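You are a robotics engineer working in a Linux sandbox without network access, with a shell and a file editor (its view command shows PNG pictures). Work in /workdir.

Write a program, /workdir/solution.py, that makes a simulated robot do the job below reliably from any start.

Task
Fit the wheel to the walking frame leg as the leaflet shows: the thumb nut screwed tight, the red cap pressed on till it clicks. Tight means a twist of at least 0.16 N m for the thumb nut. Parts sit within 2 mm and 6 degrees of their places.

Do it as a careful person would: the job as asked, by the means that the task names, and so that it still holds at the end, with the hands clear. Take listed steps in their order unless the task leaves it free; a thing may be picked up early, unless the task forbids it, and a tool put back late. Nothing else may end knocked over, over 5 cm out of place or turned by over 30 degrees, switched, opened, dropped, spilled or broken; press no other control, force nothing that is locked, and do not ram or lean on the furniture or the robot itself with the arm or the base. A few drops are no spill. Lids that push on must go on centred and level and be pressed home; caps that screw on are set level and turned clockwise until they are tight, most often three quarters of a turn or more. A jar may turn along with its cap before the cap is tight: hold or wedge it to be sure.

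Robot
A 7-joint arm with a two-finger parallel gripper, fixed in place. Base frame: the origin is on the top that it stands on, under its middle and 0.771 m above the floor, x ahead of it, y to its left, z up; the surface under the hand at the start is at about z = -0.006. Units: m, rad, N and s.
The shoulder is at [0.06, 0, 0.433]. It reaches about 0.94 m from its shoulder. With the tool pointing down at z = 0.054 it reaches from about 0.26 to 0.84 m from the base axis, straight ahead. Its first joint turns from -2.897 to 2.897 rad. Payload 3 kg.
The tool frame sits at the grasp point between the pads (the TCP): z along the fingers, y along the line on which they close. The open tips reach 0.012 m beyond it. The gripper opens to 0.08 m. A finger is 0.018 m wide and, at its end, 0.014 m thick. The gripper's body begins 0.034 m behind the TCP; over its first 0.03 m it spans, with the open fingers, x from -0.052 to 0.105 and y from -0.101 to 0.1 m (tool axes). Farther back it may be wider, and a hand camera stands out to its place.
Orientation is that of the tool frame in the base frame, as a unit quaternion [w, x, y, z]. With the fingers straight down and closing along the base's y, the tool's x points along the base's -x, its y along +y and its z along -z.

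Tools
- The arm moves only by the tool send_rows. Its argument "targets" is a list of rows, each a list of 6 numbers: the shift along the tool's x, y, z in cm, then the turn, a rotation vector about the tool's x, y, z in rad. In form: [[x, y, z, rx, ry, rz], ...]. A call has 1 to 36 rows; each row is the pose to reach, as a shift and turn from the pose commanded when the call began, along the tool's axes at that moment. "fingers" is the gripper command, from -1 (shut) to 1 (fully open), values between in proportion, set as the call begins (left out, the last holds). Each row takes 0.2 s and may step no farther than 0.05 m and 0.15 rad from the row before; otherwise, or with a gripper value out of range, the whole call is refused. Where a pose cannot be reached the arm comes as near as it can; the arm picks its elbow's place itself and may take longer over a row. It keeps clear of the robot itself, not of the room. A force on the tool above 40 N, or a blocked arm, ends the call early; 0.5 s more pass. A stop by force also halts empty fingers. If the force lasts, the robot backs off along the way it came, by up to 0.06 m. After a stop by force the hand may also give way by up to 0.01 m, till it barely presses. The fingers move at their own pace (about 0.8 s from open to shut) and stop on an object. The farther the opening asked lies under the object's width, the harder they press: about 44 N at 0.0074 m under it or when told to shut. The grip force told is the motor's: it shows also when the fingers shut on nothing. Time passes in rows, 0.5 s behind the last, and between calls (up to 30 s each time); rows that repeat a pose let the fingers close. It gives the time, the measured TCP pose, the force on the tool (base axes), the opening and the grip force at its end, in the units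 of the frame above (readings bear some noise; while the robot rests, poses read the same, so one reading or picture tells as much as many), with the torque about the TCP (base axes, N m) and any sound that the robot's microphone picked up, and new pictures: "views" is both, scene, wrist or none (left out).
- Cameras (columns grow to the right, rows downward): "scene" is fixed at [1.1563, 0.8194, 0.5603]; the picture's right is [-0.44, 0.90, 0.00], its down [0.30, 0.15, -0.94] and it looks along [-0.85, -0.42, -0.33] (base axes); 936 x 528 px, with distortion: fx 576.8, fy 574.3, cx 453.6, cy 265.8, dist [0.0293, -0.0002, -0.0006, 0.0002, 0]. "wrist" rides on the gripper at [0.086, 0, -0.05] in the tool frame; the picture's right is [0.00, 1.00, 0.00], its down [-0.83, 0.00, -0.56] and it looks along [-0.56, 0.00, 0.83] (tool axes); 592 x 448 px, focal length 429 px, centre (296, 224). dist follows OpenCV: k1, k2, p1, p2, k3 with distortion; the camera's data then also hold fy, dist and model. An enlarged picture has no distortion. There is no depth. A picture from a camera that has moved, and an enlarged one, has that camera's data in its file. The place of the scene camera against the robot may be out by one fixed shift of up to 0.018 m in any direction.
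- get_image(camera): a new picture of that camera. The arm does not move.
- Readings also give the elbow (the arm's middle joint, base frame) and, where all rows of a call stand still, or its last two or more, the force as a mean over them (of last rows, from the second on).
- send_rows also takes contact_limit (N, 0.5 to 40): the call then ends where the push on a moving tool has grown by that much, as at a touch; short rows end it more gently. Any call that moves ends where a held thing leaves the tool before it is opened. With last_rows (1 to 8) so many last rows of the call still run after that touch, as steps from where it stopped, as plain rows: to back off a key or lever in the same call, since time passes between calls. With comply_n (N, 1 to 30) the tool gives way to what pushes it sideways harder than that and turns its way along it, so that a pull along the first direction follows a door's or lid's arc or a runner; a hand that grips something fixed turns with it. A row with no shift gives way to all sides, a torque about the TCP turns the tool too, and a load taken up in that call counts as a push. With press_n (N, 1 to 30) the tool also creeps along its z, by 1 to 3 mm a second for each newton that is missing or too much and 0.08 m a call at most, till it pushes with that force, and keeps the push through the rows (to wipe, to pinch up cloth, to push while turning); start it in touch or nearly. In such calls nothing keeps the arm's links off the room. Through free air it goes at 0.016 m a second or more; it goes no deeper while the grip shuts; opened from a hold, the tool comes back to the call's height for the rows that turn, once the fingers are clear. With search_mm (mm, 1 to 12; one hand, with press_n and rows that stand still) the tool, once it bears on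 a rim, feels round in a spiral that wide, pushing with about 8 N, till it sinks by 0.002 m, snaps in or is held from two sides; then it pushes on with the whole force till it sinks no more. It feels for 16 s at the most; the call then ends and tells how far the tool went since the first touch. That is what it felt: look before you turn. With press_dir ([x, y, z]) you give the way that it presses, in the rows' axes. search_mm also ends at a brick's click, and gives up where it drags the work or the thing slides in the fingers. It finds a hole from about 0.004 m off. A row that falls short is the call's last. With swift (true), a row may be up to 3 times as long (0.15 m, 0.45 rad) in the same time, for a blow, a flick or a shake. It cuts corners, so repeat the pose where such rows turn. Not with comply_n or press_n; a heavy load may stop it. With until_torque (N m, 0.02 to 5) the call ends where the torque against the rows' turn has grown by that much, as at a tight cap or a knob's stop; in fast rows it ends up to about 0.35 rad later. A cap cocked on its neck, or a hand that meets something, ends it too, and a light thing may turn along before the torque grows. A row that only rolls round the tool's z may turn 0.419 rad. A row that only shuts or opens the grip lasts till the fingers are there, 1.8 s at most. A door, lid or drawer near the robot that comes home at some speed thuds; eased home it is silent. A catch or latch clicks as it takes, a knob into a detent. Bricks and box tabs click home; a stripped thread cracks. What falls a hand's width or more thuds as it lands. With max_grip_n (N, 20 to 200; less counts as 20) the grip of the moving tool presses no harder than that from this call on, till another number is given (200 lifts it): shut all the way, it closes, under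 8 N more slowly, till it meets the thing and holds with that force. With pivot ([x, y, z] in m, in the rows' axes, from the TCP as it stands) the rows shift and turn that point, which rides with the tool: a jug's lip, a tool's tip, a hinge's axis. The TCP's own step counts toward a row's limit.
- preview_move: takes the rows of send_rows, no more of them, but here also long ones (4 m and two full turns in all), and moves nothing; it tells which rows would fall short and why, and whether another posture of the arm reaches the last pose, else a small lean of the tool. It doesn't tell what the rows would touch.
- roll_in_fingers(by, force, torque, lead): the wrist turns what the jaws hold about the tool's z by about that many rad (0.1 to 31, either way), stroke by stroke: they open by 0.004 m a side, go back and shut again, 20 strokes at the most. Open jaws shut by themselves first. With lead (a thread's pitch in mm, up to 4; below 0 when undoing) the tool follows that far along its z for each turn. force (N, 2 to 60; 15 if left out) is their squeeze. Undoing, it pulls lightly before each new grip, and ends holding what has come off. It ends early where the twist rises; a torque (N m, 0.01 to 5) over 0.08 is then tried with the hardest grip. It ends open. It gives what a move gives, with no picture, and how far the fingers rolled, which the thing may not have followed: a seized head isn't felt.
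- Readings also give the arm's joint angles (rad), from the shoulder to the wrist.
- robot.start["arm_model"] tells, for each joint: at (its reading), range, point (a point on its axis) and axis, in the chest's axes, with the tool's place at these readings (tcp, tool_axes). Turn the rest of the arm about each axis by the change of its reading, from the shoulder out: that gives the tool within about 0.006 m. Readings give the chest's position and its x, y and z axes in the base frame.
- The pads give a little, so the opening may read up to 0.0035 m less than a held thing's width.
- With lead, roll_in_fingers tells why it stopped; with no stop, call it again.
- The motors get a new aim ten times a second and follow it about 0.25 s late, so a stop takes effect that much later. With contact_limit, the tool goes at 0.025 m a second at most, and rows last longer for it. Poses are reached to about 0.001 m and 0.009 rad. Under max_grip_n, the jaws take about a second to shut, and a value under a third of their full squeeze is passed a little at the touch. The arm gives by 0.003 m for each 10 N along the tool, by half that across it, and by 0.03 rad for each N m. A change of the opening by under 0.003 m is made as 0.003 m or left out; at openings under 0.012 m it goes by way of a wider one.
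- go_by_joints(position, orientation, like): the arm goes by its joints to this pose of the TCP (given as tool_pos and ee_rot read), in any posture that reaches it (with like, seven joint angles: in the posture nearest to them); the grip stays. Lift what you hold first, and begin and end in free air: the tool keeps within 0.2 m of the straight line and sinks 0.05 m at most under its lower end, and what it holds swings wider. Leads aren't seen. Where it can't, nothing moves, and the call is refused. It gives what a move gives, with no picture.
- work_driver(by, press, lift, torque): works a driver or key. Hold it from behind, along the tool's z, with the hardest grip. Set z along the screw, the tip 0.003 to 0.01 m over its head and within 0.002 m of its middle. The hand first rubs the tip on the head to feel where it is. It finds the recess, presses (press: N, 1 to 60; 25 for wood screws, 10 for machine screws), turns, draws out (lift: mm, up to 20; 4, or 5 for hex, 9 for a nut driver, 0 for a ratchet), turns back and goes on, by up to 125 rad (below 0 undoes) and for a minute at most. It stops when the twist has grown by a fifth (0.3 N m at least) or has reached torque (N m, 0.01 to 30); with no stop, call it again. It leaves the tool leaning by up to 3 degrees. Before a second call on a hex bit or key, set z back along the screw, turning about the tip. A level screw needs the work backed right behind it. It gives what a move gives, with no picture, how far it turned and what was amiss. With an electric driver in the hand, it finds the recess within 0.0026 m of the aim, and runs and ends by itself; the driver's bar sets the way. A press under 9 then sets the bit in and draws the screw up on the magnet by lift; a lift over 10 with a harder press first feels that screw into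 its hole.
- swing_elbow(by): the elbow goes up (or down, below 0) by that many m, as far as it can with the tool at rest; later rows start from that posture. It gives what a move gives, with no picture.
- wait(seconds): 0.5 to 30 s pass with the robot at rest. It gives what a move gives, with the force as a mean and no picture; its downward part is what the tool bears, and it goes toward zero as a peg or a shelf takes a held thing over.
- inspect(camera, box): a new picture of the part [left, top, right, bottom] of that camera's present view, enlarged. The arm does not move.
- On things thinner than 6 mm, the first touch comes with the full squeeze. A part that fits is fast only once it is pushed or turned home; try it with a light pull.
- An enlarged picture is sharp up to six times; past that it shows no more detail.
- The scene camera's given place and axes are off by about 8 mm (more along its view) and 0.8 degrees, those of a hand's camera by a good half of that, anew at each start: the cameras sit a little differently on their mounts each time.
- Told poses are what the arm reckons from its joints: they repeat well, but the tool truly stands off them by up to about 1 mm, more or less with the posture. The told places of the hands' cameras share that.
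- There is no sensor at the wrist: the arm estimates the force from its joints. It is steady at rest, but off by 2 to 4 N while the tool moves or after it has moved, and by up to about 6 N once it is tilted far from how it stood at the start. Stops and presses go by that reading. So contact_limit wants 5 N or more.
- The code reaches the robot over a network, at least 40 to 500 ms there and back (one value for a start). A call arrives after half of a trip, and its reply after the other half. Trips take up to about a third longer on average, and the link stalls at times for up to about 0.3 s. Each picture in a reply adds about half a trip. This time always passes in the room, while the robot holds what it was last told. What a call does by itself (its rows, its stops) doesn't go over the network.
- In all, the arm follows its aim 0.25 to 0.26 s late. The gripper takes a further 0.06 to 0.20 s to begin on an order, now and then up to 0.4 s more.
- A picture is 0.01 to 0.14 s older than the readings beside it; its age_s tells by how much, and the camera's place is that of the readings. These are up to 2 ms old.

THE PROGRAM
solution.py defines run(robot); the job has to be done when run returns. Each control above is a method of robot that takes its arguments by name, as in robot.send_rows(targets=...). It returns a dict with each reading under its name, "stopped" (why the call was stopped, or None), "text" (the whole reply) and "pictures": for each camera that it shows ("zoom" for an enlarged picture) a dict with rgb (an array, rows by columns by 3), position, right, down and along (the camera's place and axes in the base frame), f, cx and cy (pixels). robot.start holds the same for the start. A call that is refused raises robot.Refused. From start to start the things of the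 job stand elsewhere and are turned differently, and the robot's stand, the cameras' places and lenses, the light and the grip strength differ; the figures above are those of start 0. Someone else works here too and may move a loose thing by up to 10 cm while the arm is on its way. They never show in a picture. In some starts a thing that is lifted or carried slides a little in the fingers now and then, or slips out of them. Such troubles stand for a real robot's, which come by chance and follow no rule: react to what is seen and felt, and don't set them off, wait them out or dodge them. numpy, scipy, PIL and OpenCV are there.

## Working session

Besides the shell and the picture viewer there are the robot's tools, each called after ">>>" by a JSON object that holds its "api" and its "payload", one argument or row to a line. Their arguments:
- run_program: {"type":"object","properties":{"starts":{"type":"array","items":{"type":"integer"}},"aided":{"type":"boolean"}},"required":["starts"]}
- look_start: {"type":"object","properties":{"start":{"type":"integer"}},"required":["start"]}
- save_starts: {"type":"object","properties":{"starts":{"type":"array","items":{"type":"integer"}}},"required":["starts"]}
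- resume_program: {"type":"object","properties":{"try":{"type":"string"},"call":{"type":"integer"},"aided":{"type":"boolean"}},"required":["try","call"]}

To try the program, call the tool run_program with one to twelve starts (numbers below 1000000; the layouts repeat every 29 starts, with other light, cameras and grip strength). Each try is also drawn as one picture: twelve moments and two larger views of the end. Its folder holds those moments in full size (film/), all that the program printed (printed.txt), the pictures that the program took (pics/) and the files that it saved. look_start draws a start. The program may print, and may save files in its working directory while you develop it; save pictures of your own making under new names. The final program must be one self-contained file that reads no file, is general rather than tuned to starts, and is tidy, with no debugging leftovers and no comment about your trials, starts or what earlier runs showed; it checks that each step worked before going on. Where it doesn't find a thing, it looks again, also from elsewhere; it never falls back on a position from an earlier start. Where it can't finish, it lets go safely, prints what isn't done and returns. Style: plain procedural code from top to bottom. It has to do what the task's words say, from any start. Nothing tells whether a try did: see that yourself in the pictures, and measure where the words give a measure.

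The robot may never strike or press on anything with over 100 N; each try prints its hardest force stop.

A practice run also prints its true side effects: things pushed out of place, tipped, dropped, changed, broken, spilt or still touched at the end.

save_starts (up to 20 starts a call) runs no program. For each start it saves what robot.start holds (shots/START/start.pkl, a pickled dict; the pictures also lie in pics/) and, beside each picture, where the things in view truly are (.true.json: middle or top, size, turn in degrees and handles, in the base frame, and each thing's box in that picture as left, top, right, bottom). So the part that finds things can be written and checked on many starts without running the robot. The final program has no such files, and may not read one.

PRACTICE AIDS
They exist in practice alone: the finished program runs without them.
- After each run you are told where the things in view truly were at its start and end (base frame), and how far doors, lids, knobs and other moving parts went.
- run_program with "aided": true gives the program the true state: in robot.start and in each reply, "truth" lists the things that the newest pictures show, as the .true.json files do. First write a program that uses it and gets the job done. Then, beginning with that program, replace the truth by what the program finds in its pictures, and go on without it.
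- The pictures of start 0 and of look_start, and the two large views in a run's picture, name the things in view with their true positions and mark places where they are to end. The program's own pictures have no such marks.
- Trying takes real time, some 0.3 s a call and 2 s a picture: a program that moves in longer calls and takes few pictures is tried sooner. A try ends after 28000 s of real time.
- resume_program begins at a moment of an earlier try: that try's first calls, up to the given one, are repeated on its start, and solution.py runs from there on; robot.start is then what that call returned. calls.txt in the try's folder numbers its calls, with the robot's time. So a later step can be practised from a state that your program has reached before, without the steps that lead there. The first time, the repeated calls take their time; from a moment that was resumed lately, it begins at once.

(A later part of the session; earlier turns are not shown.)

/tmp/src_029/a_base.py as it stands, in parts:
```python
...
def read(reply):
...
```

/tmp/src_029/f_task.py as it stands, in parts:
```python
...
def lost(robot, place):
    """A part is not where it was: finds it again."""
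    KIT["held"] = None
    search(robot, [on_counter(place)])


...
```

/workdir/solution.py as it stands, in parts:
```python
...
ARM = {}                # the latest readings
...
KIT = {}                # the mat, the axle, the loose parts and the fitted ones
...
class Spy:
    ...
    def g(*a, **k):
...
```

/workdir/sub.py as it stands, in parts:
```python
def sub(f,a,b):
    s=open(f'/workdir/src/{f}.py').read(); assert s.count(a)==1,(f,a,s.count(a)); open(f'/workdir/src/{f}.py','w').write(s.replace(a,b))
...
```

```bash
cd /workdir && cat src/e_look.py
```

```text
# ------------------------------------------------------------------ looking

TILTS = [np.zeros(3)] + [heading(k * np.pi / 4) * tilt for tilt in (0.17, 0.33) for k in range(8)]
TUMBLES = [heading(k * np.pi / 8) * tilt for tilt in (0.55, 0.85, 1.2, np.pi / 2) for k in range(16)]


def right_colour(view, part):
    mix, ring = MARKS[part["kind"]][:2]
    face = heading(ALL_ROUND) * ring * MM + UP * size(part["kind"], "height") / 2
    colour = np.median(laid_out(view, part["p"] + face[None] @ part["R"].T)[0][0], 0)
    if mix == DARK:
        return part["kind"] == "wheel" or np.ptp(colour) < 0.45
    return colour @ mix > LEAST_TINT[part["kind"]]


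def levelled(part):
    """The part as lying flat, unless it is plainly tilted."""
    return {**part, "R": np.eye(3)} if part["R"][2, 2] > 0.96 else part


def fit_lying(view, part, window):
    """Fits a part that lies about as given."""
    guess = levelled(part)
    depths = np.arange(-1, 2) * 0.02 if KIT["calibrated"] else np.arange(-3, 4) * 0.03
    prior = guess, np.array([window, window, 0.005 if KIT["calibrated"] else 0.03]), 0.25
    fit = best_fit(view, variants(view, guess, depths, TILTS), window, prior)
    return fit if fit["support"] > GOOD_FIT else None


def fit_fallen(view, part, window):
    """Fits a part that has landed on its side, against something or on top of it."""
    guesses = variants(view, part, [-0.03, 0], TUMBLES) + variants(view, part, np.arange(-9, 1) * 0.03, TILTS)
    fit = best_fit(view, guesses, window, (part, 0.1, 3.0))
    return fit if fit["support"] > GOOD_FIT + 0.1 else None


def missing(kind):
    return KIT["to_fit"].count(kind) - [part["kind"] for part in KIT["loose"]].count(kind)


def taken(point):
    """Whether a known part is at this place already."""
    return any(np.linalg.norm((part["p"] - point)[:2]) < size(part["kind"], "radius") + 0.006
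               for part in KIT["loose"] + KIT["fitted"][:2])


def go_and_see(robot, point, distance, yaw):
    """Holds the wrist camera over a point, as steeply as the arm's reach allows."""
    for extra in (0, 0.6, -0.6):
        for lean in (0.6, 0.45, 0.75, 0.3, 0.15, 0.0):
            R = hand(yaw + extra, lean)
            p = seeing(over_mat(point), R, distance)
            if posture(p, R) is not None and posture(lifted(p), R) is not None:
                if travel(robot, p, R):
                    return True
                break
    return False


def scan(robot, effort):
    """Takes a picture, and a closer one of each spot in it that may be a part not yet found.
    From an effort of one on faint spots count too, and from two on parts that don't lie flat."""
    view = wide_picture(robot)
    for kind in [kind for kind in MARKS if missing(kind) > 0]:
        spotted = [point for score, point in spots(view, kind) if effort or score > 2 * MARKS[kind][-1]]
        for point in [point for point in spotted if not taken(point)][:4 if effort else 2]:
            if missing(kind) > 0 and not taken(point):
                close = close_picture(robot, point, size(kind, "radius") + 0.016)
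                guess = body(kind, point - UP * size(kind, "height") * 0.3)
                part = fit_lying(close, guess, 0.008) or (effort > 1 and fit_fallen(close, guess, 0.008))
                if part and right_colour(close, part) and not taken(part["p"]):
                    KIT["loose"].append(levelled(part))
    return view


def toward_robot():
    return np.arctan2(-KIT["mat_axes"][1, 0], -KIT["mat_axes"][0, 0])


def search(robot, places=()):
    """Looks for the missing parts, at these places and along the mat, in rounds from other sides."""
    for effort, across, distance, turned in ((1, 0.0, 0.36, 0.0), (2, -0.06, 0.33, 0.5), (2, 0.06, 0.42, -0.5)):
        stops = [(place, 0.3, angle) for place in places for angle in (turned, turned + 1.6 * np.sign(across - 0.01))]
        stops += [(from_mat(along, across), distance, turned) for along in (-0.18, 0.02, 0.24)]
        for point, height, angle in stops:
            wanted = any(missing(kind) > 0 for kind in KIT["to_fit"])
            if wanted and go_and_see(robot, point, height, toward_robot() + angle):
                set_jaws(robot, FULL_OPENING)
                scan(robot, effort)


def survey(robot):
    """Finds the mat with the scene camera, then the parts with the wrist camera. Returns its pictures."""
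    scene = robot.start["pictures"]["scene"]
    move(robot, ARM["p"] + UP * max(0.34 - ARM["p"][2], 0.01))
    for angle in (0.8, -1.6, 0.8, 0.0):
        if find_mat([as_view(scene)], np.zeros(3), 1.0, 0.0):
            break
        move(robot, turn(UP * angle) @ ARM["p"], turn(UP * angle) @ ARM["R"])
        scene = robot.get_image(camera="scene")["pictures"]["scene"]
    else:
        raise Trouble("the mat was not found")
    views = [scan(robot, 0) for along in (0.0, -0.2, 0.24)
             if go_and_see(robot, from_mat(along, 0), 0.39, toward_robot())]
    find_mat(views, KIT["mat_middle"], 0.5, KIT["mat_z"])
    search(robot)
    return views


def fit_axle(view, guess, window, height_spread):
    depths = np.arange(-5, 6) * 0.03 if height_spread > 0.003 else [0]
    prior = guess, np.array([window, window, height_spread]), 0.01
    return best_fit(view, variants(view, guess, depths, TILTS[:1]), window, prior)


def greenness(views, point, direction):
    """How much a strip from this point on looks like bare mat, rather than like the leg."""
    strips = [laid_out(view, point + np.arange(0.04, 0.2, 0.002)[None, :, None] * direction) for view in views]
    greens = np.concatenate([colours[seen] @ [-1, 1, 0] for colours, seen in strips])
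    return np.median(greens) if len(greens) else 0.0


def find_axle(robot, views):
    """The axle stands on the leg's black end block. Returns fits of its tip from three sides."""
    blocks = sorted([(score, point) for view in views for score, point in spots(view, "axle")
                     if np.all(np.abs(on_mat(point)[:2]) < KIT["mat_half"] - 0.02) and not taken(point)],
                    key=lambda block: 4 * np.linalg.norm(on_mat(block[1])[:2]) - block[0])
    for _, point in blocks[:5]:
        axle, fits = body("axle", point + UP * 0.08), []
        for turned in (0.9, 0.0, -0.9, -1.8, 1.8):
            R = hand(toward_robot() + turned)
            if len(fits) < 3 and travel(robot, seeing(axle["p"], R, 0.15), R):
                view = close_picture(robot, axle["p"], 0.03)
                fit = fit_axle(view, axle, 0.018, 0.02)
                if fit["support"] > GOOD_FIT:
                    axle = body("axle", fit["p"])
                    fits.append(fit)
                elif not fits and turned == 0.0:
                    break
        if len(fits) == 3:
            both_ways = [KIT["mat_axes"], KIT["mat_axes"] @ turn(UP * np.pi)]
            KIT.update(axle=axle, leg_axes=min(both_ways, key=lambda axes: greenness(views, point, -axes[:, 0])))
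            return fits
    raise Trouble("the axle was not found")


def placed(fit, fix, scale):
    """Where a fitted body is by this calibration, and the line of sight to it."""
    told, local = fit["sighting"]
    view = corrected(*told, fix)
    return view["p"] + scale * view["R"] @ local, view["R"] @ local


def calibrate(groups):
    """Finds the camera's mount and the kit's scale at which the fits of each group, all of one body, agree.
    Returns the places of these bodies, or None if they stay far apart."""
    def residuals(x):
        terms = [x[:6] / 0.006, (x[6:7] - 1) / 0.04]
        for group, place in zip(groups, x[7:].reshape(-1, 3)):
            for p, sight in [placed(fit, x[:6], x[6]) for fit in group]:
                terms += [np.cross(p - place, unit(sight)) / (0.4 * MM), [(p - place) @ sight / (sight @ sight) / 0.007]]
        return np.concatenate(terms)

    start = np.r_[np.zeros(6), 1, np.ravel([group[0]["p"] for group in groups])]
    result = least_squares(residuals, start, loss="soft_l1", f_scale=2, x_scale="jac")
    if np.sqrt(np.mean(result.fun ** 2)) > 1.5:
        return None
    MODEL["fix"], KIT["scale"] = result.x[:6], result.x[6]
    return result.x[7:].reshape(-1, 3)


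def see_all_round(robot, part):
    """Fits of one part from six poses of the hand."""
    toward = bearing_of(part["p"])[0] + np.pi
    points, fits = obstacles(KIT["loose"]), []
    for turned, lean, offset in ((1.5, 0.0, (0, 0, 90)), (1.5, 0.3, (40, 80, 160)), (0.0, 0.45, (-10, 0, 90)),
                                 (0.0, -0.15, (30, -70, 150)), (-1.5, 0.0, (0, 0, 90)), (-1.5, 0.3, (40, -30, 110))):
        options = []
        for more_turn, more_lean, back in lattice([-0.4, 0, 0.4], [-0.3, -0.15, 0, 0.15], [0, 20, 40]):
            R = hand(toward + turned + more_turn, lean + more_lean)
            p = part["p"] - R @ (np.array(offset) + UP * back) * MM
            options.append((abs(more_turn) + 2 * abs(more_lean) + back / 40, way_out(p, UP, 0.01), R))
        plan = cheapest(options, FULL_OPENING, np.vstack([points, points + UP * 0.015]))
        if plan and plan["cost"] < RISKY and travel(robot, plan["p"], plan["R"]):
            read(robot.wait(seconds=0.5))
            view = close_picture(robot, part["p"], size(part["kind"], "radius") + 0.018)
            fit = fit_lying(view, part, 0.018)
            if fit:
                fits.append(fit)
                part = fit
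    return fits


def measure_kit(robot):
    """Finds everything, calibrates the wrist camera, and puts all the places right by it."""
    views = survey(robot)
    tips = find_axle(robot, views)
    KIT["mat_z"] = KIT["axle"]["p"][2] - size("axle", "height")
    small = [part for part in KIT["loose"] if part["kind"] != "wheel"]
    for part in sorted(small, key=lambda part: (part["kind"] != "washer", abs(on_mat(part["p"])[1]))):
        fits = see_all_round(robot, part)
        places = calibrate([tips, fits + [part]]) if len(fits) >= 5 else None
        if places is not None:
            break
    else:
        raise Trouble("the wrist camera could not be calibrated")
    KIT.update(calibrated=True, axle=body("axle", places[0]), mat_z=places[0][2] - size("axle", "height"))
    for part in KIT["loose"]:
        part["p"] = placed(part, MODEL["fix"], KIT["scale"])[0]
    KIT["pegs"] = [part["p"] for part in KIT["loose"] if part["kind"] == "washer"]
    for view in views:
        view.update(corrected(*view["told"], MODEL["fix"]))
    find_mat(views, KIT["mat_middle"], 0.5, KIT["mat_z"])


def look_at_axle(robot, R):
    """Measures anew where the axle's tip is, since the leg has some play in its jig. A large shift counts
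    only once a second look bears it out. Seen from steeply above, the end of the thread can pass for
    the tip, so a leaning hand looks only close by."""
    places = [KIT["axle"]["p"][:2].copy()]
    looks = [(R, 0.002 if R[2, 0] > 0.3 else 0.006)]
    looks += [(hand(yaw_of(R) + turned), 0.006 + 0.01 * abs(turned)) for turned in (0.5, -0.5, -1.0, 1.0, 2.0)]
    for axes, window in looks:
        if travel(robot, seeing(KIT["axle"]["p"], axes, 0.14), axes):
            view = close_picture(robot, KIT["axle"]["p"] - UP * 0.005, max(0.016, window + 0.01))
            guess = body("cap" if KIT["capped"] else "axle", KIT["axle"]["p"])
            fit = fit_axle(view, guess, window, 0.003 if KIT["capped"] else 0.2 * MM)
            if fit["support"] > 0.45:
                if np.linalg.norm(places - fit["p"][:2], axis=1).min() < 0.002:
                    KIT["axle"]["p"][:2] = fit["p"][:2]
                    return True
                places.append(fit["p"][:2])
        elif KIT["held"] and not holding():
            return False
    raise Trouble("the axle's tip was not seen")


def height_on_axle(robot, kind, seat):
    """How far over its seat a part is seen on the axle, or None if it isn't there."""
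    for turned in (0.0, 1.0, -2.0):
        look_at_axle(robot, hand(yaw_of(ARM["R"]) + turned))
        middle = on_axle(seat / 2)
        view = close_picture(robot, middle, size(kind, "radius") + 0.006 - seat * 0.3 * MM)
        guesses = [guess for height in np.arange(seat - 2, 10, 2.0)
                   for guess in variants(view, body(kind, on_axle(height)), [0], TILTS[:1])]
        fit = best_fit(view, guesses, 1.5 * MM, (body(kind, middle), np.array([0.5 * MM, 0.5 * MM, 0.1]), 0.03))
        if fit["support"] > 0.32 and np.linalg.norm((fit["p"] - middle)[:2]) < 0.004:
            return fit["p"][2] - on_axle(seat)[2]
    return None


def holding():
    return KIT["held"] is not None and ARM["width"] > 0.75 * (open_for(KIT["held"]["kind"]) - 0.01)


def look_in_hand(robot):
    """Measures how the part sits in the fingers. False if it isn't seen there."""
    kind, p, R = KIT["held"]["kind"], ARM["p"], ARM["R"]
    guess = body(kind, p + R @ KIT["held"]["p"], R @ KIT["held"]["R"])
    view = close_picture(robot, guess["p"], size(kind, "radius") + 0.006)
    fit = {"support": 0.0}
    for spread in (1, 3):
        turns = [R[:, 1] * angle for angle in np.arange(-2 * spread, 2 * spread + 1) * 0.13]
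        guesses = variants(view, guess, np.arange(-spread, spread + 1) * 0.025, turns)
        fit = better(fit, best_fit(view, guesses, 0.004 * spread, (guess, 0.004 * spread, 0.3 * spread)))
        if fit["support"] > GOOD_FIT:
            break
    if fit["support"] < 0.45:
        return False
    KIT["held"] = body(kind, (fit["p"] - p) @ R, R.T @ fit["R"])
    return True
```

```bash
cd /workdir && ./sh.sh 029_start128 -c 203 226 2>&1 | cut -c1-420; cat src/d_plan.py
```

```text
  #203 set_jaws<reach_for<pick<fit_part t=300.5 [0.2298, 0.4539, 0.1723] F [1.4, -1.0, 0.3] Mz 0.12 w 0.0314 {'fingers': -0.216} 
  #204 go_by_ sweep<travel<reach_for<pick t=302.7 [0.2429, 0.3113, 0.1604] F [1.1, 0.8, -1.5] Mz 0.08 w 0.0314 {} 
  #205 move<sweep<travel<reach_for t=303.6 [0.255, 0.3028, 0.16] F [1.5, 0.4, -0.9] Mz 0.13 w 0.0314 {} 
  #206 move<travel<reach_for<pick t=305.5 [0.1912, 0.2029, 0.052] F [1.1, -0.1, -1.4] Mz 0.07 w 0.0314 {} 
  #207 picture 56 close_picture<reach_for<pick<fit_part
FIT pic 56 fit_lying<reach_for<pick bearing sup 0.78 p [ 0.1699  0.2036 -0.0016] tilt 0.1 d [0.3, -0.2, -0.7]  cpu 0.2
<< reach_for = <bearing [ 0.1699  0.2036 -0.0016]> <plan cost 2.85 p [0.1722 0.2036 0.0101] yaw 0 lean -26>
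  #208 move<feel<ease<pick t=309.0 [0.1751, 0.2039, 0.0154] F [0.8, 0.4, -0.4] Mz -0.04 w 0.0314 {'lim': 7} 
  #209 move<ease<pick<fit_part t=310.5 [0.1751, 0.2043, 0.0157] F [0.7, 0.4, -0.7] Mz 0.08 w 0.0314 {'lim': 7} out of reach, approached as far as the arm can: row 4 (row 4: the arm would meet the robot's body; short by 0.
  #210 move<feel<ease<pick t=311.5 [0.1751, 0.2043, 0.0157] F [0.6, 0.4, -0.9] Mz 0.07 w 0.0314 {'lim': 7} 
  #211 move<ease<pick<fit_part t=313.0 [0.1751, 0.2043, 0.0157] F [0.7, 0.4, -0.9] Mz 0.06 w 0.0314 {'lim': 7} out of reach, approached as far as the arm can: row 4 (row 4: the arm would meet the robot's body; short by 0.
  #212 move<feel<ease<pick t=314.1 [0.1751, 0.2043, 0.0157] F [0.6, 0.3, -0.8] Mz 0.05 w 0.0314 {'lim': 7} 
  #213 move<ease<pick<fit_part t=315.6 [0.1751, 0.2043, 0.0157] F [0.5, 0.2, -0.8] Mz 0.06 w 0.0314 {'lim': 7} out of reach, approached as far as the arm can: row 4 (row 4: the arm would meet the robot's body; short by 0.
  #214 move<pick<fit_part t=316.8 [0.1915, 0.2029, 0.0507] F [0.8, -0.4, -1.3] Mz 0.0 w 0.0314 {} 
<< pick = False
>> pick <bearing [ 0.1699  0.2036 -0.0016]> .
>> reach_for <bearing [ 0.1699  0.2036 -0.0016]> .
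  #215 set_jaws<reach_for<pick<fit_part t=321.4 [0.1915, 0.203, 0.0504] F [0.9, 0.1, -0.9] Mz 0.02 w 0.0346 {'fingers': -0.141} 
  #216 move<travel<reach_for<pick t=323.4 [0.2561, 0.302, 0.1607] F [0.3, -0.5, -1.6] Mz -0.04 w 0.0346 {} 
  #217 move<sweep<travel<reach_for t=324.3 [0.2434, 0.3119, 0.1593] F [1.6, 0.0, -2.0] Mz 0.01 w 0.0346 {} 
  #218 go_by_ sweep<travel<reach_for<pick t=329.2 [0.2432, 0.3115, 0.1597] F [1.2, 0.1, -1.2] Mz 0.05 w 0.0346 {} 
  #219 move<sweep<travel<reach_for t=330.2 [0.2547, 0.3026, 0.1601] F [1.2, 0.2, -0.8] Mz 0.03 w 0.0346 {} 
  #220 move<travel<reach_for<pick t=332.1 [0.1965, 0.2133, 0.0482] F [1.8, 1.6, -0.3] Mz 0.1 w 0.0346 {} 
  #221 picture 57 close_picture<reach_for<pick<fit_part
FIT pic 57 fit_lying<reach_for<pick bearing sup 0.88 p [ 0.1697  0.2041 -0.0012] tilt 1.6 d [-0.2, 0.5, 0.3]  cpu 0.2
<< reach_for = <bearing [ 0.1697  0.2041 -0.0012]> <plan cost 2.58 p [0.1722 0.205  0.0113] yaw -161 lean 34>
  #222 move<feel<ease<pick t=335.4 [0.1746, 0.2056, 0.0157] F [1.2, 0.4, -1.7] Mz 0.05 w 0.0346 {'lim': 7} 
  #223 move<ease<pick<fit_part t=337.3 [0.1727, 0.2046, 0.0111] F [1.4, 0.4, -2.4] Mz 0.01 w 0.0346 {'lim': 7} 
  #224 set_jaws<pick<fit_part t=338.9 [0.1726, 0.2046, 0.0111] F [1.2, 0.3, -2.5] Mz 0.03 w 0.0242 {'fingers': -1.0} 
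  #225 move<pick<fit_part t=340.0 [0.1725, 0.2046, 0.0167] F [1.2, 0.6, -1.9] Mz 0.04 w 0.0242 {} 
  #226 move<pick<fit_part t=341.4 [0.1961, 0.2132, 0.0529] F [2.1, 1.3, -2.0] Mz -0.1 w 0.0242 {} 
>> look_in_hand


# ----------------------------------------------------------------- planning

def box(low, high):
    low, high = np.array(low) * MM, np.array(high) * MM
    return (low + high) / 2, (high - low) / 2


# The hand without its fingers, in the tool's axes: palm, body, wrist, side block, bracket, camera.
HAND_BOXES = [box((-22, -102, -70), (22, 102, -34)), box((-32, -102, -110), (32, 102, -70)),
              box((-50, -50, -220), (50, 50, -110)), box((-52, -17, -85), (-20, 17, -45)),
              box((20, -20, -100), (85, 20, -78)), box((75, -21, -90), (100, 21, -60)),
              box((88, -21, -90), (112, 21, -48))]
ALL_ROUND = np.arange(24) * np.pi / 12
CORNERS = np.array([(x, y, z) for x in (-1, 1) for y in (-1, 1) for z in (-1, 1)])


def rim_points(thing):
    rings = [heading(np.linspace(0, 2 * np.pi, int(8 + 0.7 * radius), endpoint=False)) * radius + UP * height
             for radius, height in SHAPES[thing["kind"]]["rims"]]
    return thing["p"] + KIT["scale"] * MM * np.vstack(rings) @ thing["R"].T


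def lattice(xs, ys, zs):
    return np.stack(np.meshgrid(xs, ys, zs), -1).reshape(-1, 3)


def obstacles(things):
    """Points on the leg in its jig, on the axle, on the washer's peg, on the robot's stand and on these things."""
    leg = [lattice([-4, 4], [-4, 4], np.arange(-70, 1, 10.0))]
    for near, far, half, top in LEG:
        along, across = np.linspace(near, far, 2 + (far - near) // 10), np.linspace(-half, half, 2 + int(half / 6))
        leg += [lattice(along, across, [top]), lattice([near, far], across, [-100]), lattice(along, [-half, half], [-100])]
    plate = np.vstack([lattice([0.143], np.linspace(-0.13, 0.213, 25), [0.06, 0.08, 0.099]),
                       lattice(np.linspace(-0.1, 0.143, 18), [-0.13, 0.213], [0.06, 0.08, 0.099])])
    column = MODEL["shoulder"] * [1, 1, 0] + np.vstack([0.1 * heading(np.linspace(-2, 2, 16)) + UP * z
                                                        for z in np.arange(0.12, 0.4, 0.03)])
    leg = KIT["axle"]["p"] + KIT["scale"] * MM * np.vstack(leg) @ KIT["leg_axes"].T
    pegs = [peg + 0.0065 * heading(np.arange(8) * np.pi / 4) for peg in KIT["pegs"]]
    return np.vstack([leg, plate, column] + pegs + [rim_points(thing) for thing in things])


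def floor_under(points):
    inside = np.all(np.abs(on_mat(points)[:, :2]) < KIT["mat_half"] - MM, 1)
    return KIT["mat_z"] - MAT_THICKNESS * ~inside


def crowding(path, R, opening, points):
    """How near a hand on this path comes to things, as a cost; infinite if it would touch one.
    What stands well behind the mat, on the leg's side, is not known, so reaching out there costs too."""
    local = (points[np.linalg.norm(points - path[0], axis=1) < 0.33] - path[:, None]) @ R
    boxes = finger_boxes(opening, 0.004) + HAND_BOXES
    gaps = [(np.abs(local - middle) - half).max(-1).min(initial=1) for middle, half in boxes]
    corners = on_mat(path[0] + np.vstack([middle + CORNERS * half for middle, half in HAND_BOXES]) @ R.T)
    fingers, rest = min(gaps[:4]), min(*gaps[4:], corners[:, 2].min() - 0.004)
    if fingers < 1.5 * MM or rest < 4 * MM:
        return np.inf
    beside = (corners[:, 1] * np.sign(on_mat(KIT["axle"]["p"])[1])).max() - KIT["mat_half"][1] - 0.06
    return max(0, 1 - fingers / 0.006) + max(0, 1 - rest / 0.014) + max(0, beside / 0.03) + RISKY * (beside > 0.03)


def screened(point, eye, points):
    """Whether one of the points stands in the line of sight."""
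    along = (points - point) @ unit(eye - point)
    aside = np.linalg.norm(np.cross(points - point, unit(eye - point)), axis=1)
    return np.any((along > 0.015) & (along < np.linalg.norm(eye - point)) & (aside < 0.009))


def short_cut(p, R):
    """Whether a pose is so near, and the way there so open, that the hand need not rise first."""
    near = np.linalg.norm(p - ARM["p"]) < 0.2 and abs(wrist_roll(p, R) - wrist_roll(ARM["p"], ARM["R"])) < 0.6
    if not (near and KIT["calibrated"]) or min(p[2], ARM["p"][2]) < KIT["mat_z"] + 0.04:
        return False
    path, points = np.linspace(p, ARM["p"], 12), obstacles(KIT["loose"] + KIT["fitted"])
    wide = KIT["held"] is not None and KIT["held"]["kind"] == "wheel"
    return not wide and all(crowding(path, axes, ARM["width"], points + UP * 0.008) < 0.5 for axes in (R, ARM["R"]))


def way_out(p, direction, length):
    """The path that draws back from p, and goes on from there to travel height."""
    ready = p + direction * length
    return np.vstack([np.linspace(p, ready, 4), np.linspace(ready, lifted(ready), 6)[1:]])


def cheapest(options, opening, points, avoid=()):
    """The best of these (cost, path, R) that is clear and in reach, or None. Those to avoid cost more."""
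    middle, present = MODEL["range"][6].mean(), wrist_roll(ARM["p"], ARM["R"])
    priced = []
    for cost, path, R in options:
        roll = wrist_roll(path[0], R)
        cost += 0.06 * abs(roll - present) + 0.03 * (roll - middle) ** 2
        priced.append((cost + 2 * sum(np.trace(R.T @ other) > 2.8 for other in avoid), path, R))
    best = None
    for cost, path, R in sorted(priced, key=lambda option: option[0]):
        if best and cost > best["cost"]:
            break
        cost += crowding(path, R, opening, points)
        if cost < (best["cost"] if best else np.inf) and all(posture(path[k], R) is not None for k in (-1, 3, 0)):
            best = {"cost": cost, "p": path[0], "ready": path[3], "R": R, "opening": opening}
    return best


def open_for(kind, spare=0.009):
    return (0.039 * KIT["scale"] if kind == "wheel" else 2 * size(kind, "radius")) + spare


def plan_from_dish(part, others, avoid):
    """A way to take a part that has fallen into the wheel's dish, or None if it lies elsewhere.
    Between hub and rim the fingers have room only if they barely open and keep close to the hub."""
    hub, rim = np.array(DISH) * KIT["scale"] * MM
    opening = open_for(part["kind"], 0.003)
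    for wheel in [other for other in others if other["kind"] == "wheel"]:
        x, y, z = part["p"] - wheel["p"]
        if np.hypot(x, y) < rim and z > 0 and opening < rim - hub + 0.005:
            nearest = np.sqrt(hub ** 2 - (opening / 2) ** 2) + 0.009
            farthest = np.sqrt(rim ** 2 - (opening / 2 + 0.014) ** 2) - 0.009
            inward = (hub + rim - nearest - farthest) / 2 + (-0.3, 0.4, -1.0)[len(avoid) % 3] * MM
            yaw = np.arctan2(y, x)
            path = way_out(part["p"] - heading(yaw) * inward + UP * (TIP - 1.5 * MM), UP, 0.045)
            points = beyond_hub(obstacles([other for other in others if other is not wheel]))
            return cheapest([(0.0, path, hand(yaw)), (1.0, path, hand(yaw + np.pi))], opening, points, avoid)
    return None


def plan_grasp(part, others, avoid=()):
    """A way to take a part by its sides, as deep and as square as its surroundings allow.
    In a tight spot the jaws open less and may take it off their middle."""
    kind, axis = part["kind"], part["R"][:, 2]
    lowest = floor_under(rim_points(part)).min() + size(kind, "height") / 2
    middle, points, best = part["p"] + UP * max(0, lowest - part["p"][2]), obstacles(others), None
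    leans, reach = (np.arange(-6, 7) * 0.15, TIP) if axis[2] > 0.6 else (np.arange(-9, 10) * 0.15, TIP - 0.004)
    for spare, shifts in ((0.009, [0]), (0.006, [-0.003, 0.003])):
        opening, options = open_for(kind, spare), []
        ends = lattice([-0.009, 0.009], np.outer([-1, 1], opening / 2 + np.array([-spare / 2, 0.014])).ravel(), [TIP])
        for yaw, lean, shift in lattice(ALL_ROUND, leans, shifts):
            R = swing(UP, axis) @ hand(yaw + np.arctan2(axis[1], axis[0]), lean)
            inset = np.clip(0.014 * lean + shift, -0.005, 0.005)
            shallow = 0.009 * abs(np.sin(lean)) - inset * np.sin(lean)
            p = middle + axis * (size(kind, "tips") + shallow) - R @ [-inset, 0, reach]
            tips = p + ends @ R.T
            rise = max(0, (floor_under(tips) + 0.5 * MM - tips[:, 2]).max())
            hold = size(kind, "height") / 2 - size(kind, "tips") - shallow - rise
            if hold > 2.2 * MM:
                path = way_out(p + UP * rise, -R[:, 2], 0.045)
                edge_on = max(0, -lean - 0.15) * (kind == "wheel")
                cost = abs(lean) + 3 * edge_on + max(0, 6.5 - hold / MM) * 0.6 + 100 * rise + 150 * abs(shift)
                options.append((cost + 1.5 * screened(middle, wrist_view(path[3], R)["p"], points), path, R))
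        plan = cheapest(options, opening, points, avoid)
        if plan and (best is None or plan["cost"] < best["cost"]):
            best = plan
        if best and best["cost"] < 1.5:
            return best
    return plan_from_dish(part, others, avoid) or best


def upright(R, middle):
    """The pose, near to R, in which the held part stands upright with its middle there."""
    R = swing(R @ KIT["held"]["R"][:, 2], UP) @ R
    return middle - R @ KIT["held"]["p"], R


def plan_threading(avoid):
    """A way to lower the held part, upright, onto the axle."""
    level = swing(KIT["held"]["R"][:, 2], -UP)
    poses = [upright(hand(yaw) @ level, on_axle(-30)) for yaw in yaw_of(ARM["R"]) + ALL_ROUND]
    options = [(0.2 * turned_from(R), way_out(p, UP, 0.04), R) for p, R in poses]
    return cheapest(options, open_for(KIT["held"]["kind"]), around_axle(), avoid)


def beyond_hub(points):
    """These obstacles, but for the axle and what sits close round it."""
    return points[np.linalg.norm((points - KIT["axle"]["p"])[:, :2], axis=1) > 0.03]


def around_axle():
    return beyond_hub(obstacles(KIT["loose"] + KIT["fitted"]))


def plan_touch(point, lean, opening):
    """A way to bring the fingertips' lowest edge straight down along the axle, to a point."""
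    turned = [hand(yaw, lean) for yaw in yaw_of(ARM["R"]) + ALL_ROUND]
    rise = KIT["axle"]["p"][2] + 0.02 - point[2]
    plan = cheapest([(0, way_out(point - R @ lowest_edge(lean), UP, rise), R) for R in turned], opening, around_axle())
    if plan is None:
        raise Trouble("the hand finds no room at the axle")
    return plan


def lowest_edge(lean):
    return np.array([-0.009 * np.sign(lean), 0, TIP])


def on_axle(height):
    """The point of the axle at a height in mm of the drawing."""
    return KIT["axle"]["p"] + UP * height * KIT["scale"] * MM


def free_places(radius):
    """Open places on the mat with their costs, best first: near the hand, and with room to take a part again."""
    half_length, half_width = KIT["mat_half"] - radius - 0.008
    points, places = obstacles(KIT["loose"]), []
    for along, across, _ in lattice(np.linspace(-1, 1, 30) * half_length, np.linspace(-1, 1, 10) * half_width, [0]):
        p = from_mat(along, across)
        from_robot, from_axle = bearing_of(p)[1], np.linalg.norm((p - KIT["axle"]["p"])[:2])
        room = np.linalg.norm((points - p)[:, :2], axis=1).min() - radius
        if 0.27 < from_robot < 0.83 and from_axle > 0.125 and room > max(0.03 - radius, 0.008):
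            stretch = max(0, 0.3 - from_robot, from_robot - 0.73)
            cramped = 30 * max(0, 0.15 - from_axle) + 10 * stretch + 10 * max(0, 0.035 - room)
            places.append((3 * np.linalg.norm(p - ARM["p"]) + 2 * abs(across) + cramped, p))
    return sorted(places, key=lambda place: place[0])


def resting(place, yaw):
    """The pose in which the held part meets the mat at a place, as upright as the hand's bulk allows."""
    kind, middle, axis = KIT["held"]["kind"], KIT["held"]["p"], KIT["held"]["R"][:, 2]
    lean = np.clip(np.arctan2(axis[0], -axis[2]), -0.38, 0.75)
    R = hand(yaw, lean)
    tilt = angle_between(R @ axis, UP)
    p = place + UP * (size(kind, "radius") * np.sin(tilt) + size(kind, "height") / 2 * np.cos(tilt)) - R @ middle
    return p + UP * max(0, (place - p - R @ lowest_edge(lean))[2]), R


def plan_put_down(avoid):
    kind, options = KIT["held"]["kind"], []
    for cost, place in free_places(size(kind, "radius"))[:30]:
        for p, R in [resting(place, yaw) for yaw in yaw_of(ARM["R"]) + ALL_ROUND]:
            options.append((cost + 0.2 * turned_from(R), way_out(p, UP, 0.04), R))
    return cheapest(options, open_for(kind), obstacles(KIT["loose"] + KIT["fitted"]), avoid)
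```

```bash
cd /workdir && ls runs/029_start117 && sed -n 64,76p runs/029_start117/calls.txt | cut -c1-260; grep -c . runs/029_start117/calls.txt; grep -i -n "thud\|left\|stopp" runs/029_start117/calls.txt | cut -c1-240 | head
```

```text
calls.txt
film
film.png
log.pkl
out.txt
pics
printed.txt
solution.py
64 82.0 s send_rows
65 83.4 s send_rows
66 84.4 s send_rows
67 85.7 s send_rows
68 85.8 s inspect
69 87.4 s send_rows
70 89.7 s send_rows
71 91.5 s send_rows
72 91.6 s get_image
73 92.0 s inspect
74 94.0 s send_rows
75 96.4 s go_by_joints
76 97.8 s send_rows
346
```

```bash
cd /workdir && cat src/b_fit.py src/c_spot.py
```

```text
# ---------------------------------------------------------- outline fitting

def body(kind, p, R=None):
    """A part, or the axle, standing at p with its own z along its bore."""
    return {"kind": kind, "p": np.array(p, float), "R": np.eye(3) if R is None else R}


def size(kind, measure):
    return SHAPES[kind][measure] * KIT["scale"] * MM


def finger_boxes(opening, stroke=0.0):
    """Middles and half sizes of the two fingers in the tool's axes, with room for each to close by a stroke."""
    return [(np.array([0, side * ((opening - stroke) / 2 + y), z]), np.array([x, y + stroke / 2, half_length]))
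            for side in (-1, 1) for x, y, z, half_length in ((0.009, 0.007, 0.003, 0.009), (0.01, 0.013, -0.02, 0.014))]


def behind_fingers(view, points):
    p, R, opening = view["tool"]
    eye, points = (view["p"] - p) @ R, (points - p) @ R
    hidden = np.zeros(points.shape[:-1], bool)
    for middle, half in finger_boxes(opening):
        cuts = np.sort([(middle + side * (half + 0.7 * MM) - eye) / (points - eye + 1e-9) for side in (-1, 1)], 0)
        hidden |= cuts[0].max(-1) < np.minimum(cuts[1].min(-1), 1)
    return hidden


def behind_axle(view, points):
    tip, sight = KIT["axle"]["p"], view["p"] - points
    nearest = ((tip - points) * sight)[:, :2].sum(1) / (sight[:, :2] ** 2).sum(1)
    share = np.clip(nearest, 0, np.maximum((tip[2] - points[:, 2]) / sight[:, 2], 0))
    passing = np.linalg.norm((points + share[:, None] * sight - tip)[:, :2], axis=1)
    return (share > 0) & (passing < size("axle", "radius"))


def outline(view, thing):
    """The edge points of a body that this view shows, in mm of its drawing, and their normals."""
    shape, factor = SHAPES[thing["kind"]], KIT["scale"] * MM
    eye = (view["p"] - thing["p"]) @ thing["R"] / factor
    lines = []
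    for radius, height in shape["rims"]:
        angle = np.linspace(0, 2 * np.pi, int(np.clip(6 * radius, 60, 120)), endpoint=False) + [[0], [0.01]]
        wave = 1 + shape.get("lobes", 0) * np.cos(9 * angle)
        lines.append(heading(angle) * radius * wave[..., None] + UP * height)
    for radius, low, high in shape["walls"]:
        if np.hypot(*eye[:2]) > 1.5 * radius:
            for side in (-1, 1):
                angle = np.arctan2(eye[1], eye[0]) + side * np.arccos(radius / np.hypot(*eye[:2]))
                heights = np.arange(low, high, 0.7) + [[0], [0.1]]
                lines.append(heading(angle) * radius + UP * heights[..., None])
    pairs = np.concatenate(lines, 1)
    points, sight = pairs[0], eye - pairs[0]
    world = thing["p"] + factor * pairs @ thing["R"].T
    pixels, _ = project(view, world)
    seen = np.all((pixels[0] > 3) & (pixels[0] < np.array(view["rgb"].shape[1::-1]) - 4), 1)
    seen &= ~behind_fingers(view, world[0])
    if KIT["calibrated"] and thing["kind"] != "axle":
        seen &= ~behind_axle(view, world[0])
    for inner, outer, low, high in shape["solids"]:
        ends = np.sort(np.clip((np.array([[low], [high]]) - points[:, 2]) / (sight[:, 2] + 1e-9), 0, 1), 0)
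        nearest = np.clip(-(points * sight)[:, :2].sum(1) / (sight[:, :2] ** 2).sum(1), *ends)
        radii = np.linalg.norm(points[:, :2] + np.vstack([ends, nearest])[..., None] * sight[:, :2], axis=-1)
        seen &= (ends[0] == ends[1]) | (radii.min(0) > outer) | (radii.max(0) < inner)
    tangents = unit(pixels[1] - pixels[0])[seen]
    return points[seen], pixels[0][seen], tangents[:, ::-1] * [1, -1]


def sample(image, pixels):
    return cv2.remap(image, pixels.astype(np.float32), None, cv2.INTER_LINEAR, borderMode=cv2.BORDER_REPLICATE)


def shades(rgb, blur):
    return np.log(cv2.GaussianBlur(rgb.astype(np.float32), (0, 0), blur) + 25)


def edge_field(shade, clear):
    """Edge directions as doubled angles; edges steeper than clear all count the same."""
    gx, gy = (cv2.Sobel(shade, cv2.CV_32F, dx, 1 - dx, scale=1 / 8) for dx in (1, 0))
    field = np.dstack([(gx * gx - gy * gy).sum(2), 2 * (gx * gy).sum(2)])
    return field / (np.linalg.norm(field, axis=2, keepdims=True) + np.float32(clear ** 2))


def doubled(normals):
    return np.stack([normals[..., 0] ** 2 - normals[..., 1] ** 2, 2 * normals[..., 0] * normals[..., 1]], -1)


def pixels_per_mm(view, point):
    return view["f"] * MM / project(view, point)[1]


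def match(view, thing, reach):
    """For each point of the outline, the best edge within reach (mm) across it."""
    if "shade" not in view:
        view["shade"] = shades(view["rgb"], 1.3)
    points, pixels, normals = outline(view, thing)
    if len(points) < 12:
        return None
    zoom = pixels_per_mm(view, thing["p"])
    span = max(reach * zoom, 3.0)
    offsets = np.arange(-int(span) - 2, int(span) + 3)
    along = np.array([-2.5, 0, 2.5])[:, None, None, None] * (normals[:, ::-1] * [1, -1])[:, None]
    strip = np.mean([sample(view["shade"], pixels[:, None] + offsets[:, None] * normals[:, None] + shift)
                     for shift in along], 0)
    steep = np.linalg.norm(strip[:, 2:] - strip[:, :-2], axis=2) / 2
    before, here, after = steep[:, :-2], steep[:, 1:-1], steep[:, 2:]
    clear = here / (here + 0.02) * (here >= before) * (here >= after) * (here > 0.006)
    best = np.arange(len(points)), np.argmax(clear * np.exp(-(offsets[2:-2] / span) ** 2), 1)
    fraction = (after - before)[best] / np.maximum(2 * (2 * here - before - after)[best], 1e-9)
    shift = offsets[2:-2][best[1]] + np.clip(fraction, -0.5, 0.5)
    return {"points": points, "normals": normals, "edges": pixels + shift[:, None] * normals,
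            "weight": clear[best] / zoom / np.sqrt(len(points)),
            "support": np.mean(clear[best] * (np.abs(shift) < max(1.2, 0.012 * reach * zoom, 0.17 * zoom)))}


def solve(view, matched, thing, prior, softness):
    """The pose that brings the outline onto the matched edges. It is drawn toward the prior,
    by its spreads in place (m) and in tilt (rad)."""
    expected, place, tilt = prior
    spin = 10.0 if "lobes" in SHAPES[thing["kind"]] else 1e-3
    limit = max(softness * pixels_per_mm(view, thing["p"]), 0.7)

    def shifted(x):
        return body(thing["kind"], thing["p"] + x[:3] * MM, thing["R"] @ turn(x[3:] / 10))

    def residuals(x):
        moved = shifted(x)
        pixels, _ = project(view, moved["p"] + KIT["scale"] * MM * matched["points"] @ moved["R"].T)
        miss = ((pixels - matched["edges"]) * matched["normals"]).sum(1)
        return np.r_[(moved["p"] - expected["p"]) / place, (moved["R"] - expected["R"])[:, 2] / tilt, x[5] / spin,
                     50 * matched["weight"] * limit * np.sign(miss) * np.sqrt(np.log1p((miss / limit) ** 2))]

    return shifted(least_squares(residuals, np.zeros(6), x_scale="jac", ftol=1e-3, max_nfev=12).x)


def refine(view, thing, prior):
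    """Fits a body to the edges near its outline; its support is the share of it that lies on edges."""
    for reach in [2.4, 1.6] * (thing["kind"] == "wheel") + [1.2, 0.8, 0.5, 0.3]:
        matched = match(view, thing, reach)
        if matched:
            thing = solve(view, matched, thing, prior, reach / 3)
    matched = match(view, thing, 0.3)
    return {**thing, "support": matched["support"] if matched else 0.0}


def peaks(scores, apart, count):
    """The highest local maxima, as (score, (column, row))."""
    rows, columns = np.nonzero(scores == cv2.dilate(scores, np.ones((2 * apart + 1,) * 2)))
    order = np.argsort(-scores[rows, columns])[:count]
    return [(scores[rows[k], columns[k]], np.array([columns[k], rows[k]])) for k in order]


def rough_fits(view, guesses, window):
    """Slides each guess across the picture, by up to window (m), to where its outline fits best."""
    first = guesses[0]
    zoom = pixels_per_mm(view, first["p"])
    shrink = min(1.0, max(30 / SHAPES[first["kind"]]["radius"], 0.9) / zoom)
    small = cv2.resize(view["rgb"], None, fx=shrink, fy=shrink, interpolation=cv2.INTER_AREA)
    slack = int(window / MM * zoom * shrink) + 1
    field = np.pad(edge_field(shades(small, 0.8), 0.025), ((slack, slack + 1), (slack, slack + 1), (0, 0)))
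    fits = []
    for guess in guesses:
        _, pixels, normals = outline(view, guess)
        if len(pixels) < 12:
            continue
        cells = ((pixels + 0.5) * shrink).astype(int)
        (left, top), (right, bottom) = cells.min(0), cells.max(0) + 1
        pattern = np.zeros((bottom - top, right - left, 2), np.float32)
        np.add.at(pattern, (cells[:, 1] - top, cells[:, 0] - left), doubled(normals))
        scores = cv2.matchTemplate(field[top:bottom + 2 * slack, left:right + 2 * slack], pattern, cv2.TM_CCORR)
        for score, place in peaks(scores, 3, 2):
            shift = (place - slack) / shrink / pixels_per_mm(view, guess["p"]) * MM
            fits.append((score / (len(pixels) + 20), {**guess, "p": guess["p"] + view["R"][:, :2] @ shift}))
    return [thing for _, thing in sorted(fits, key=lambda fit: -fit[0])]


def variants(view, thing, depths, turns):
    """The body at other distances (as shares) along the line of sight, and otherwise turned."""
    spins = np.arange(3) * 2 * np.pi / 27 if "lobes" in SHAPES[thing["kind"]] else [0]
    return [body(thing["kind"], thing["p"] + depth * (thing["p"] - view["p"]),
                 turn(vector) @ thing["R"] @ turn(UP * spin))
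            for depth in depths for vector in turns for spin in spins]


def alike(a, b, distance, angle):
    return np.linalg.norm(a["p"] - b["p"]) < distance and angle_between(a["R"][:, 2], b["R"][:, 2]) < angle


def better(a, b):
    return a if a["support"] >= b["support"] else b


def best_fit(view, guesses, window, prior):
    """The best supported fit that starts from one of the guesses. Its sighting is what the picture tells
    whatever the calibration: the camera's told place, and the body's place before it at a scale of one."""
    expected, place, _ = prior
    tried, best = [], {**guesses[0], "support": 0.0}
    for thing in rough_fits(view, guesses, window):
        sight = thing["p"] - view["p"]
        pull = sight / place
        thing["p"] = thing["p"] + sight * (pull @ ((expected["p"] - thing["p"]) / place)) / (pull @ pull + 0.015 ** -2)
        if not any(alike(thing, other, 1.5 * MM, 0.1) for other in tried):
            tried.append(thing)
            best = better(best, refine(view, thing, prior))
        if len(tried) >= (4 if best["support"] > 0.7 else 14):
            break
    return {**best, "sighting": (view["told"], (best["p"] - view["p"]) @ view["R"] / KIT["scale"])}


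# ----------------------------------------------------------------- spotting

def laid_out(view, points):
    """The picture's log colours at points of a level, and which of these it shows."""
    pixels, depth = project(view, points)
    seen = np.all((pixels > 0) & (pixels < np.array(view["rgb"].shape[1::-1]) - 1), -1) & (depth > 0.01)
    return np.log(sample(view["rgb"], pixels).astype(np.float32) + 12), seen


def level_grid(middle, reach, cell, z):
    steps = np.arange(-reach, reach, cell)
    x, y = np.meshgrid(middle[0] + steps, middle[1] + steps)
    return np.dstack([x, y, np.full_like(x, z)])


def find_mat(views, middle, reach, z):
    """The mat is the largest green patch. Notes its middle, its axes and its half sizes."""
    cell = reach / 250
    points = level_grid(middle, reach, cell, z)
    green = np.zeros(points.shape[:2], np.uint8)
    for view in views:
        colours, seen = laid_out(view, points)
        seen &= (np.hypot(points[..., 0], points[..., 1]) < 1.0) & (colours.max(2) > np.log(50))
        tint = cv2.GaussianBlur(colours[..., 1] - np.maximum(colours[..., 0], colours[..., 2] - 0.15), (0, 0), 1)
        ranked = np.sort(tint[seen])
        if len(ranked) * cell ** 2 > 0.06:
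            plain, strong = ranked[len(ranked) // 3], ranked[-int(0.02 / cell ** 2)]
            green |= seen & (tint > max((plain + strong) / 2, plain + 0.08))
    green = cv2.morphologyEx(green, cv2.MORPH_OPEN, np.ones((3, 3)))
    green = cv2.morphologyEx(green, cv2.MORPH_CLOSE, np.ones((7, 7)))
    count, labels, stats, _ = cv2.connectedComponentsWithStats(green)
    if count < 2 or stats[1:, cv2.CC_STAT_AREA].max() * cell ** 2 < 0.02:
        return False
    patch = points[labels == 1 + np.argmax(stats[1:, cv2.CC_STAT_AREA])][:, :2]
    (x, y), (length, width), degrees = cv2.minAreaRect(patch.astype(np.float32))
    along = heading(np.radians(degrees + 90 * (length < width)))
    along *= np.sign(along @ ([x, y, 0] - MODEL["shoulder"]))
    KIT.update(mat_middle=np.array([x, y, 0]), mat_axes=np.column_stack([along, np.cross(UP, along), UP]),
               mat_half=np.array([max(length, width), min(length, width)]) / 2)
    return True


def on_mat(points):
    """Points in the mat's axes: along it and away from the robot, across it, and up."""
    return (points - KIT["mat_middle"] - UP * KIT["mat_z"]) @ KIT["mat_axes"]


def from_mat(along, across, up=0.0):
    return KIT["mat_middle"] + KIT["mat_axes"] @ [along, across, KIT["mat_z"] + up]


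def on_counter(p):
    """The point under p at the mat's level."""
    return p * [1, 1, 0] + UP * KIT["mat_z"]


def spots(view, kind):
    """Places where the picture shows a round patch of this kind's tint and size, best first."""
    mix, ring, plain_rings, height, least = MARKS[kind]
    z = KIT["mat_z"] + height * MM
    cell = max(1.0, ring / 12)
    points = level_grid(on_level(view, (view["cx"], view["cy"]), z), 0.34, cell * MM, z)
    colours, seen = laid_out(view, points)
    tint = cv2.GaussianBlur(colours @ np.float32(mix), (0, 0), 0.8)

    def around(radius):
        return np.array([np.roll(tint, np.round(radius / cell * step[:2]).astype(int), (0, 1))
                         for step in heading(np.arange(12) * np.pi / 6)])

    contrast = around(ring) - np.max([around(radius) for radius in plain_rings], 0)
    scores = np.partition(contrast, 3, 0)[3] * cv2.erode(seen.astype(np.uint8), np.ones((21, 21)))
    found = [(score, points[row, column]) for score, (column, row) in peaks(scores, 10, 8) if score > least]
    return [(score, point) for score, point in found if not behind_fingers(view, point[None])[0]]
```

```bash
cd /workdir && python3 - <<'P'
exec(open('/workdir/sub.py').read())
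import inspect
print(open('sub.py').read())
P
grep -n "lost(" src/*.py; grep -n "lost" src/dev.py sm.py
```

```text
def sub(f,a,b):
    s=open(f'/workdir/src/{f}.py').read(); assert s.count(a)==1,(f,a,s.count(a)); open(f'/workdir/src/{f}.py','w').write(s.replace(a,b))
def cut(f,a,b,new):
    s=open(f'/workdir/src/{f}.py').read(); i=s.index(a); j=s.index(b,i) if b else len(s); open(f'/workdir/src/{f}.py','w').write(s[:i]+new+s[j:])

src/f_task.py:9:def lost(robot, place):
src/f_task.py:30:            lost(robot, part["p"])
src/f_task.py:64:    lost(robot, part["p"])
src/f_task.py:78:            lost(robot, ARM["p"])
src/f_task.py:178:            lost(robot, ARM["p"])
src/f_task.py:277:            lost(robot, KIT["axle"]["p"])
src/x_dish.py:6:    lost(robot, ARM['p'])
src/x_dish.py:8:    lost(robot, KIT['axle']['p'])
src/x_resume.py:8:    lost(robot, ARM['p'])
src/x_resume.py:10:    lost(robot, KIT['axle']['p'])
src/x_tumble.py:22:    lost(robot, place)
src/x_tumble.py:33:    lost(robot, point)
src/dev.py:75:for _n in TRACED if 'TRACED' in globals() else ('survey', 'search', 'find_axle', 'see_all_round', 'calibrate', 'measure_kit', 'height_on_axle', 'look_in_hand', 'lost', 'reach_for', 'pick', 'put_down', 'clear_way_for_wheel', 'hover', 'slide_on', 'put_on_axle', 'press_home', 'carried_twist', 'screw_down', 'drive_home', 'fit_part', 'let_go'):
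sm.py:20:        elif re.match('>> (lost|put_down|press_home|screw_down|stand_up|nudge|see_all_round)',l): o.append(l.split()[1][:5])
```

```bash
cd /workdir && python3 - <<'P'
exec(open('/workdir/sub.py').read())
sub('f_task','''def lost(robot, place):
    """A part is not where it was: finds it again."""
''','''def lost(robot, kind, place):
    """A part is not where it should be: says so and finds it again."""
    print(f"The {kind} is not {'in the fingers' if KIT['held'] else 'where it was'}; looking for it.")
''')
sub('f_task','''            lost(robot, part["p"])
            avoid''','''            lost(robot, part["kind"], part["p"])
            avoid''')
sub('f_task','''    lost(robot, part["p"])
    return False''','''    lost(robot, kind, part["p"])
    return False''')
s=open('src/f_task.py').read()
s=s.replace('lost(robot, ARM["p"])','lost(robot, kind, ARM["p"])').replace('lost(robot, KIT["axle"]["p"])','lost(robot, kind, KIT["axle"]["p"])')
open('src/f_task.py','w').write(s)
P
grep -n "lost(" src/f_task.py; ./build.sh; python3 -m pyflakes solution.py 2>&1 | head; awk 'length>120{print FILENAME": "FNR": "length}' solution.py
python3 - <<'P'
import ast,re
s=open('/workdir/solution.py').read(); t=ast.parse(s)
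names=[n.name for n in t.body if isinstance(n,(ast.FunctionDef,ast.ClassDef))]+[x.id for n in t.body if isinstance(n,ast.Assign) for x in n.targets if isinstance(x,ast.Name)]
used={}
for n in ast.walk(t):
    if isinstance(n,ast.Name) and isinstance(n.ctx,ast.Load): used[n.id]=used.get(n.id,0)+1
print('unused top', [n for n in names if n not in used])
for f in ast.walk(t):
    if isinstance(f,ast.FunctionDef):
        loads={n.id for n in ast.walk(f) if isinstance(n,ast.Name) and isinstance(n.ctx,ast.Load)}
        st={n.id for n in ast.walk(f) if isinstance(n,ast.Name) and isinstance(n.ctx,ast.Store)}|{a.arg for a in f.args.args}
        u=st-loads-{'_'}
        if u: print(f.name,u)
import builtins
alln=set(names)|set(dir(builtins))|{'cv2','np','least_squares','Rotation'}
for f in t.body:
    if isinstance(f,ast.FunctionDef):
        st={n.id for n in ast.walk(f) if isinstance(n,ast.Name) and isinstance(n.ctx,ast.Store)}|{a.arg for a in ast.walk(f) if isinstance(a,ast.arg)}|{g.name for g in ast.walk(f) if isinstance(g,ast.FunctionDef)}
        und={n.id for n in ast.walk(f) if isinstance(n,ast.Name) and isinstance(n.ctx,ast.Load)}-st-alln
        if und: print('UNDEF',f.name,und)
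print(re.findall(r'open\(|print\(.*|truth|pickle',s))
P
```

```text
9:def lost(robot, kind, place):
31:            lost(robot, part["kind"], part["p"])
65:    lost(robot, kind, part["p"])
79:            lost(robot, kind, ARM["p"])
179:            lost(robot, kind, ARM["p"])
278:            lost(robot, kind, KIT["axle"]["p"])
1462 lines
python3.13: No module named pyflakes
solution.py: 688: 123
solution.py: 1046: 121
unused top ['run']
UNDEF run {'trouble'}
['print(f"The {kind} is not {\'in the fingers\' if KIT[\'held\'] else \'where it was\'}; looking for it.")', 'print("Done: the wheel is fitted, the nut is tight and the cap has clicked on.")', 'print(f"Not done: {trouble}. Still to fit: {\', \'.join(KIT[\'to_fit\'])}.")']
```

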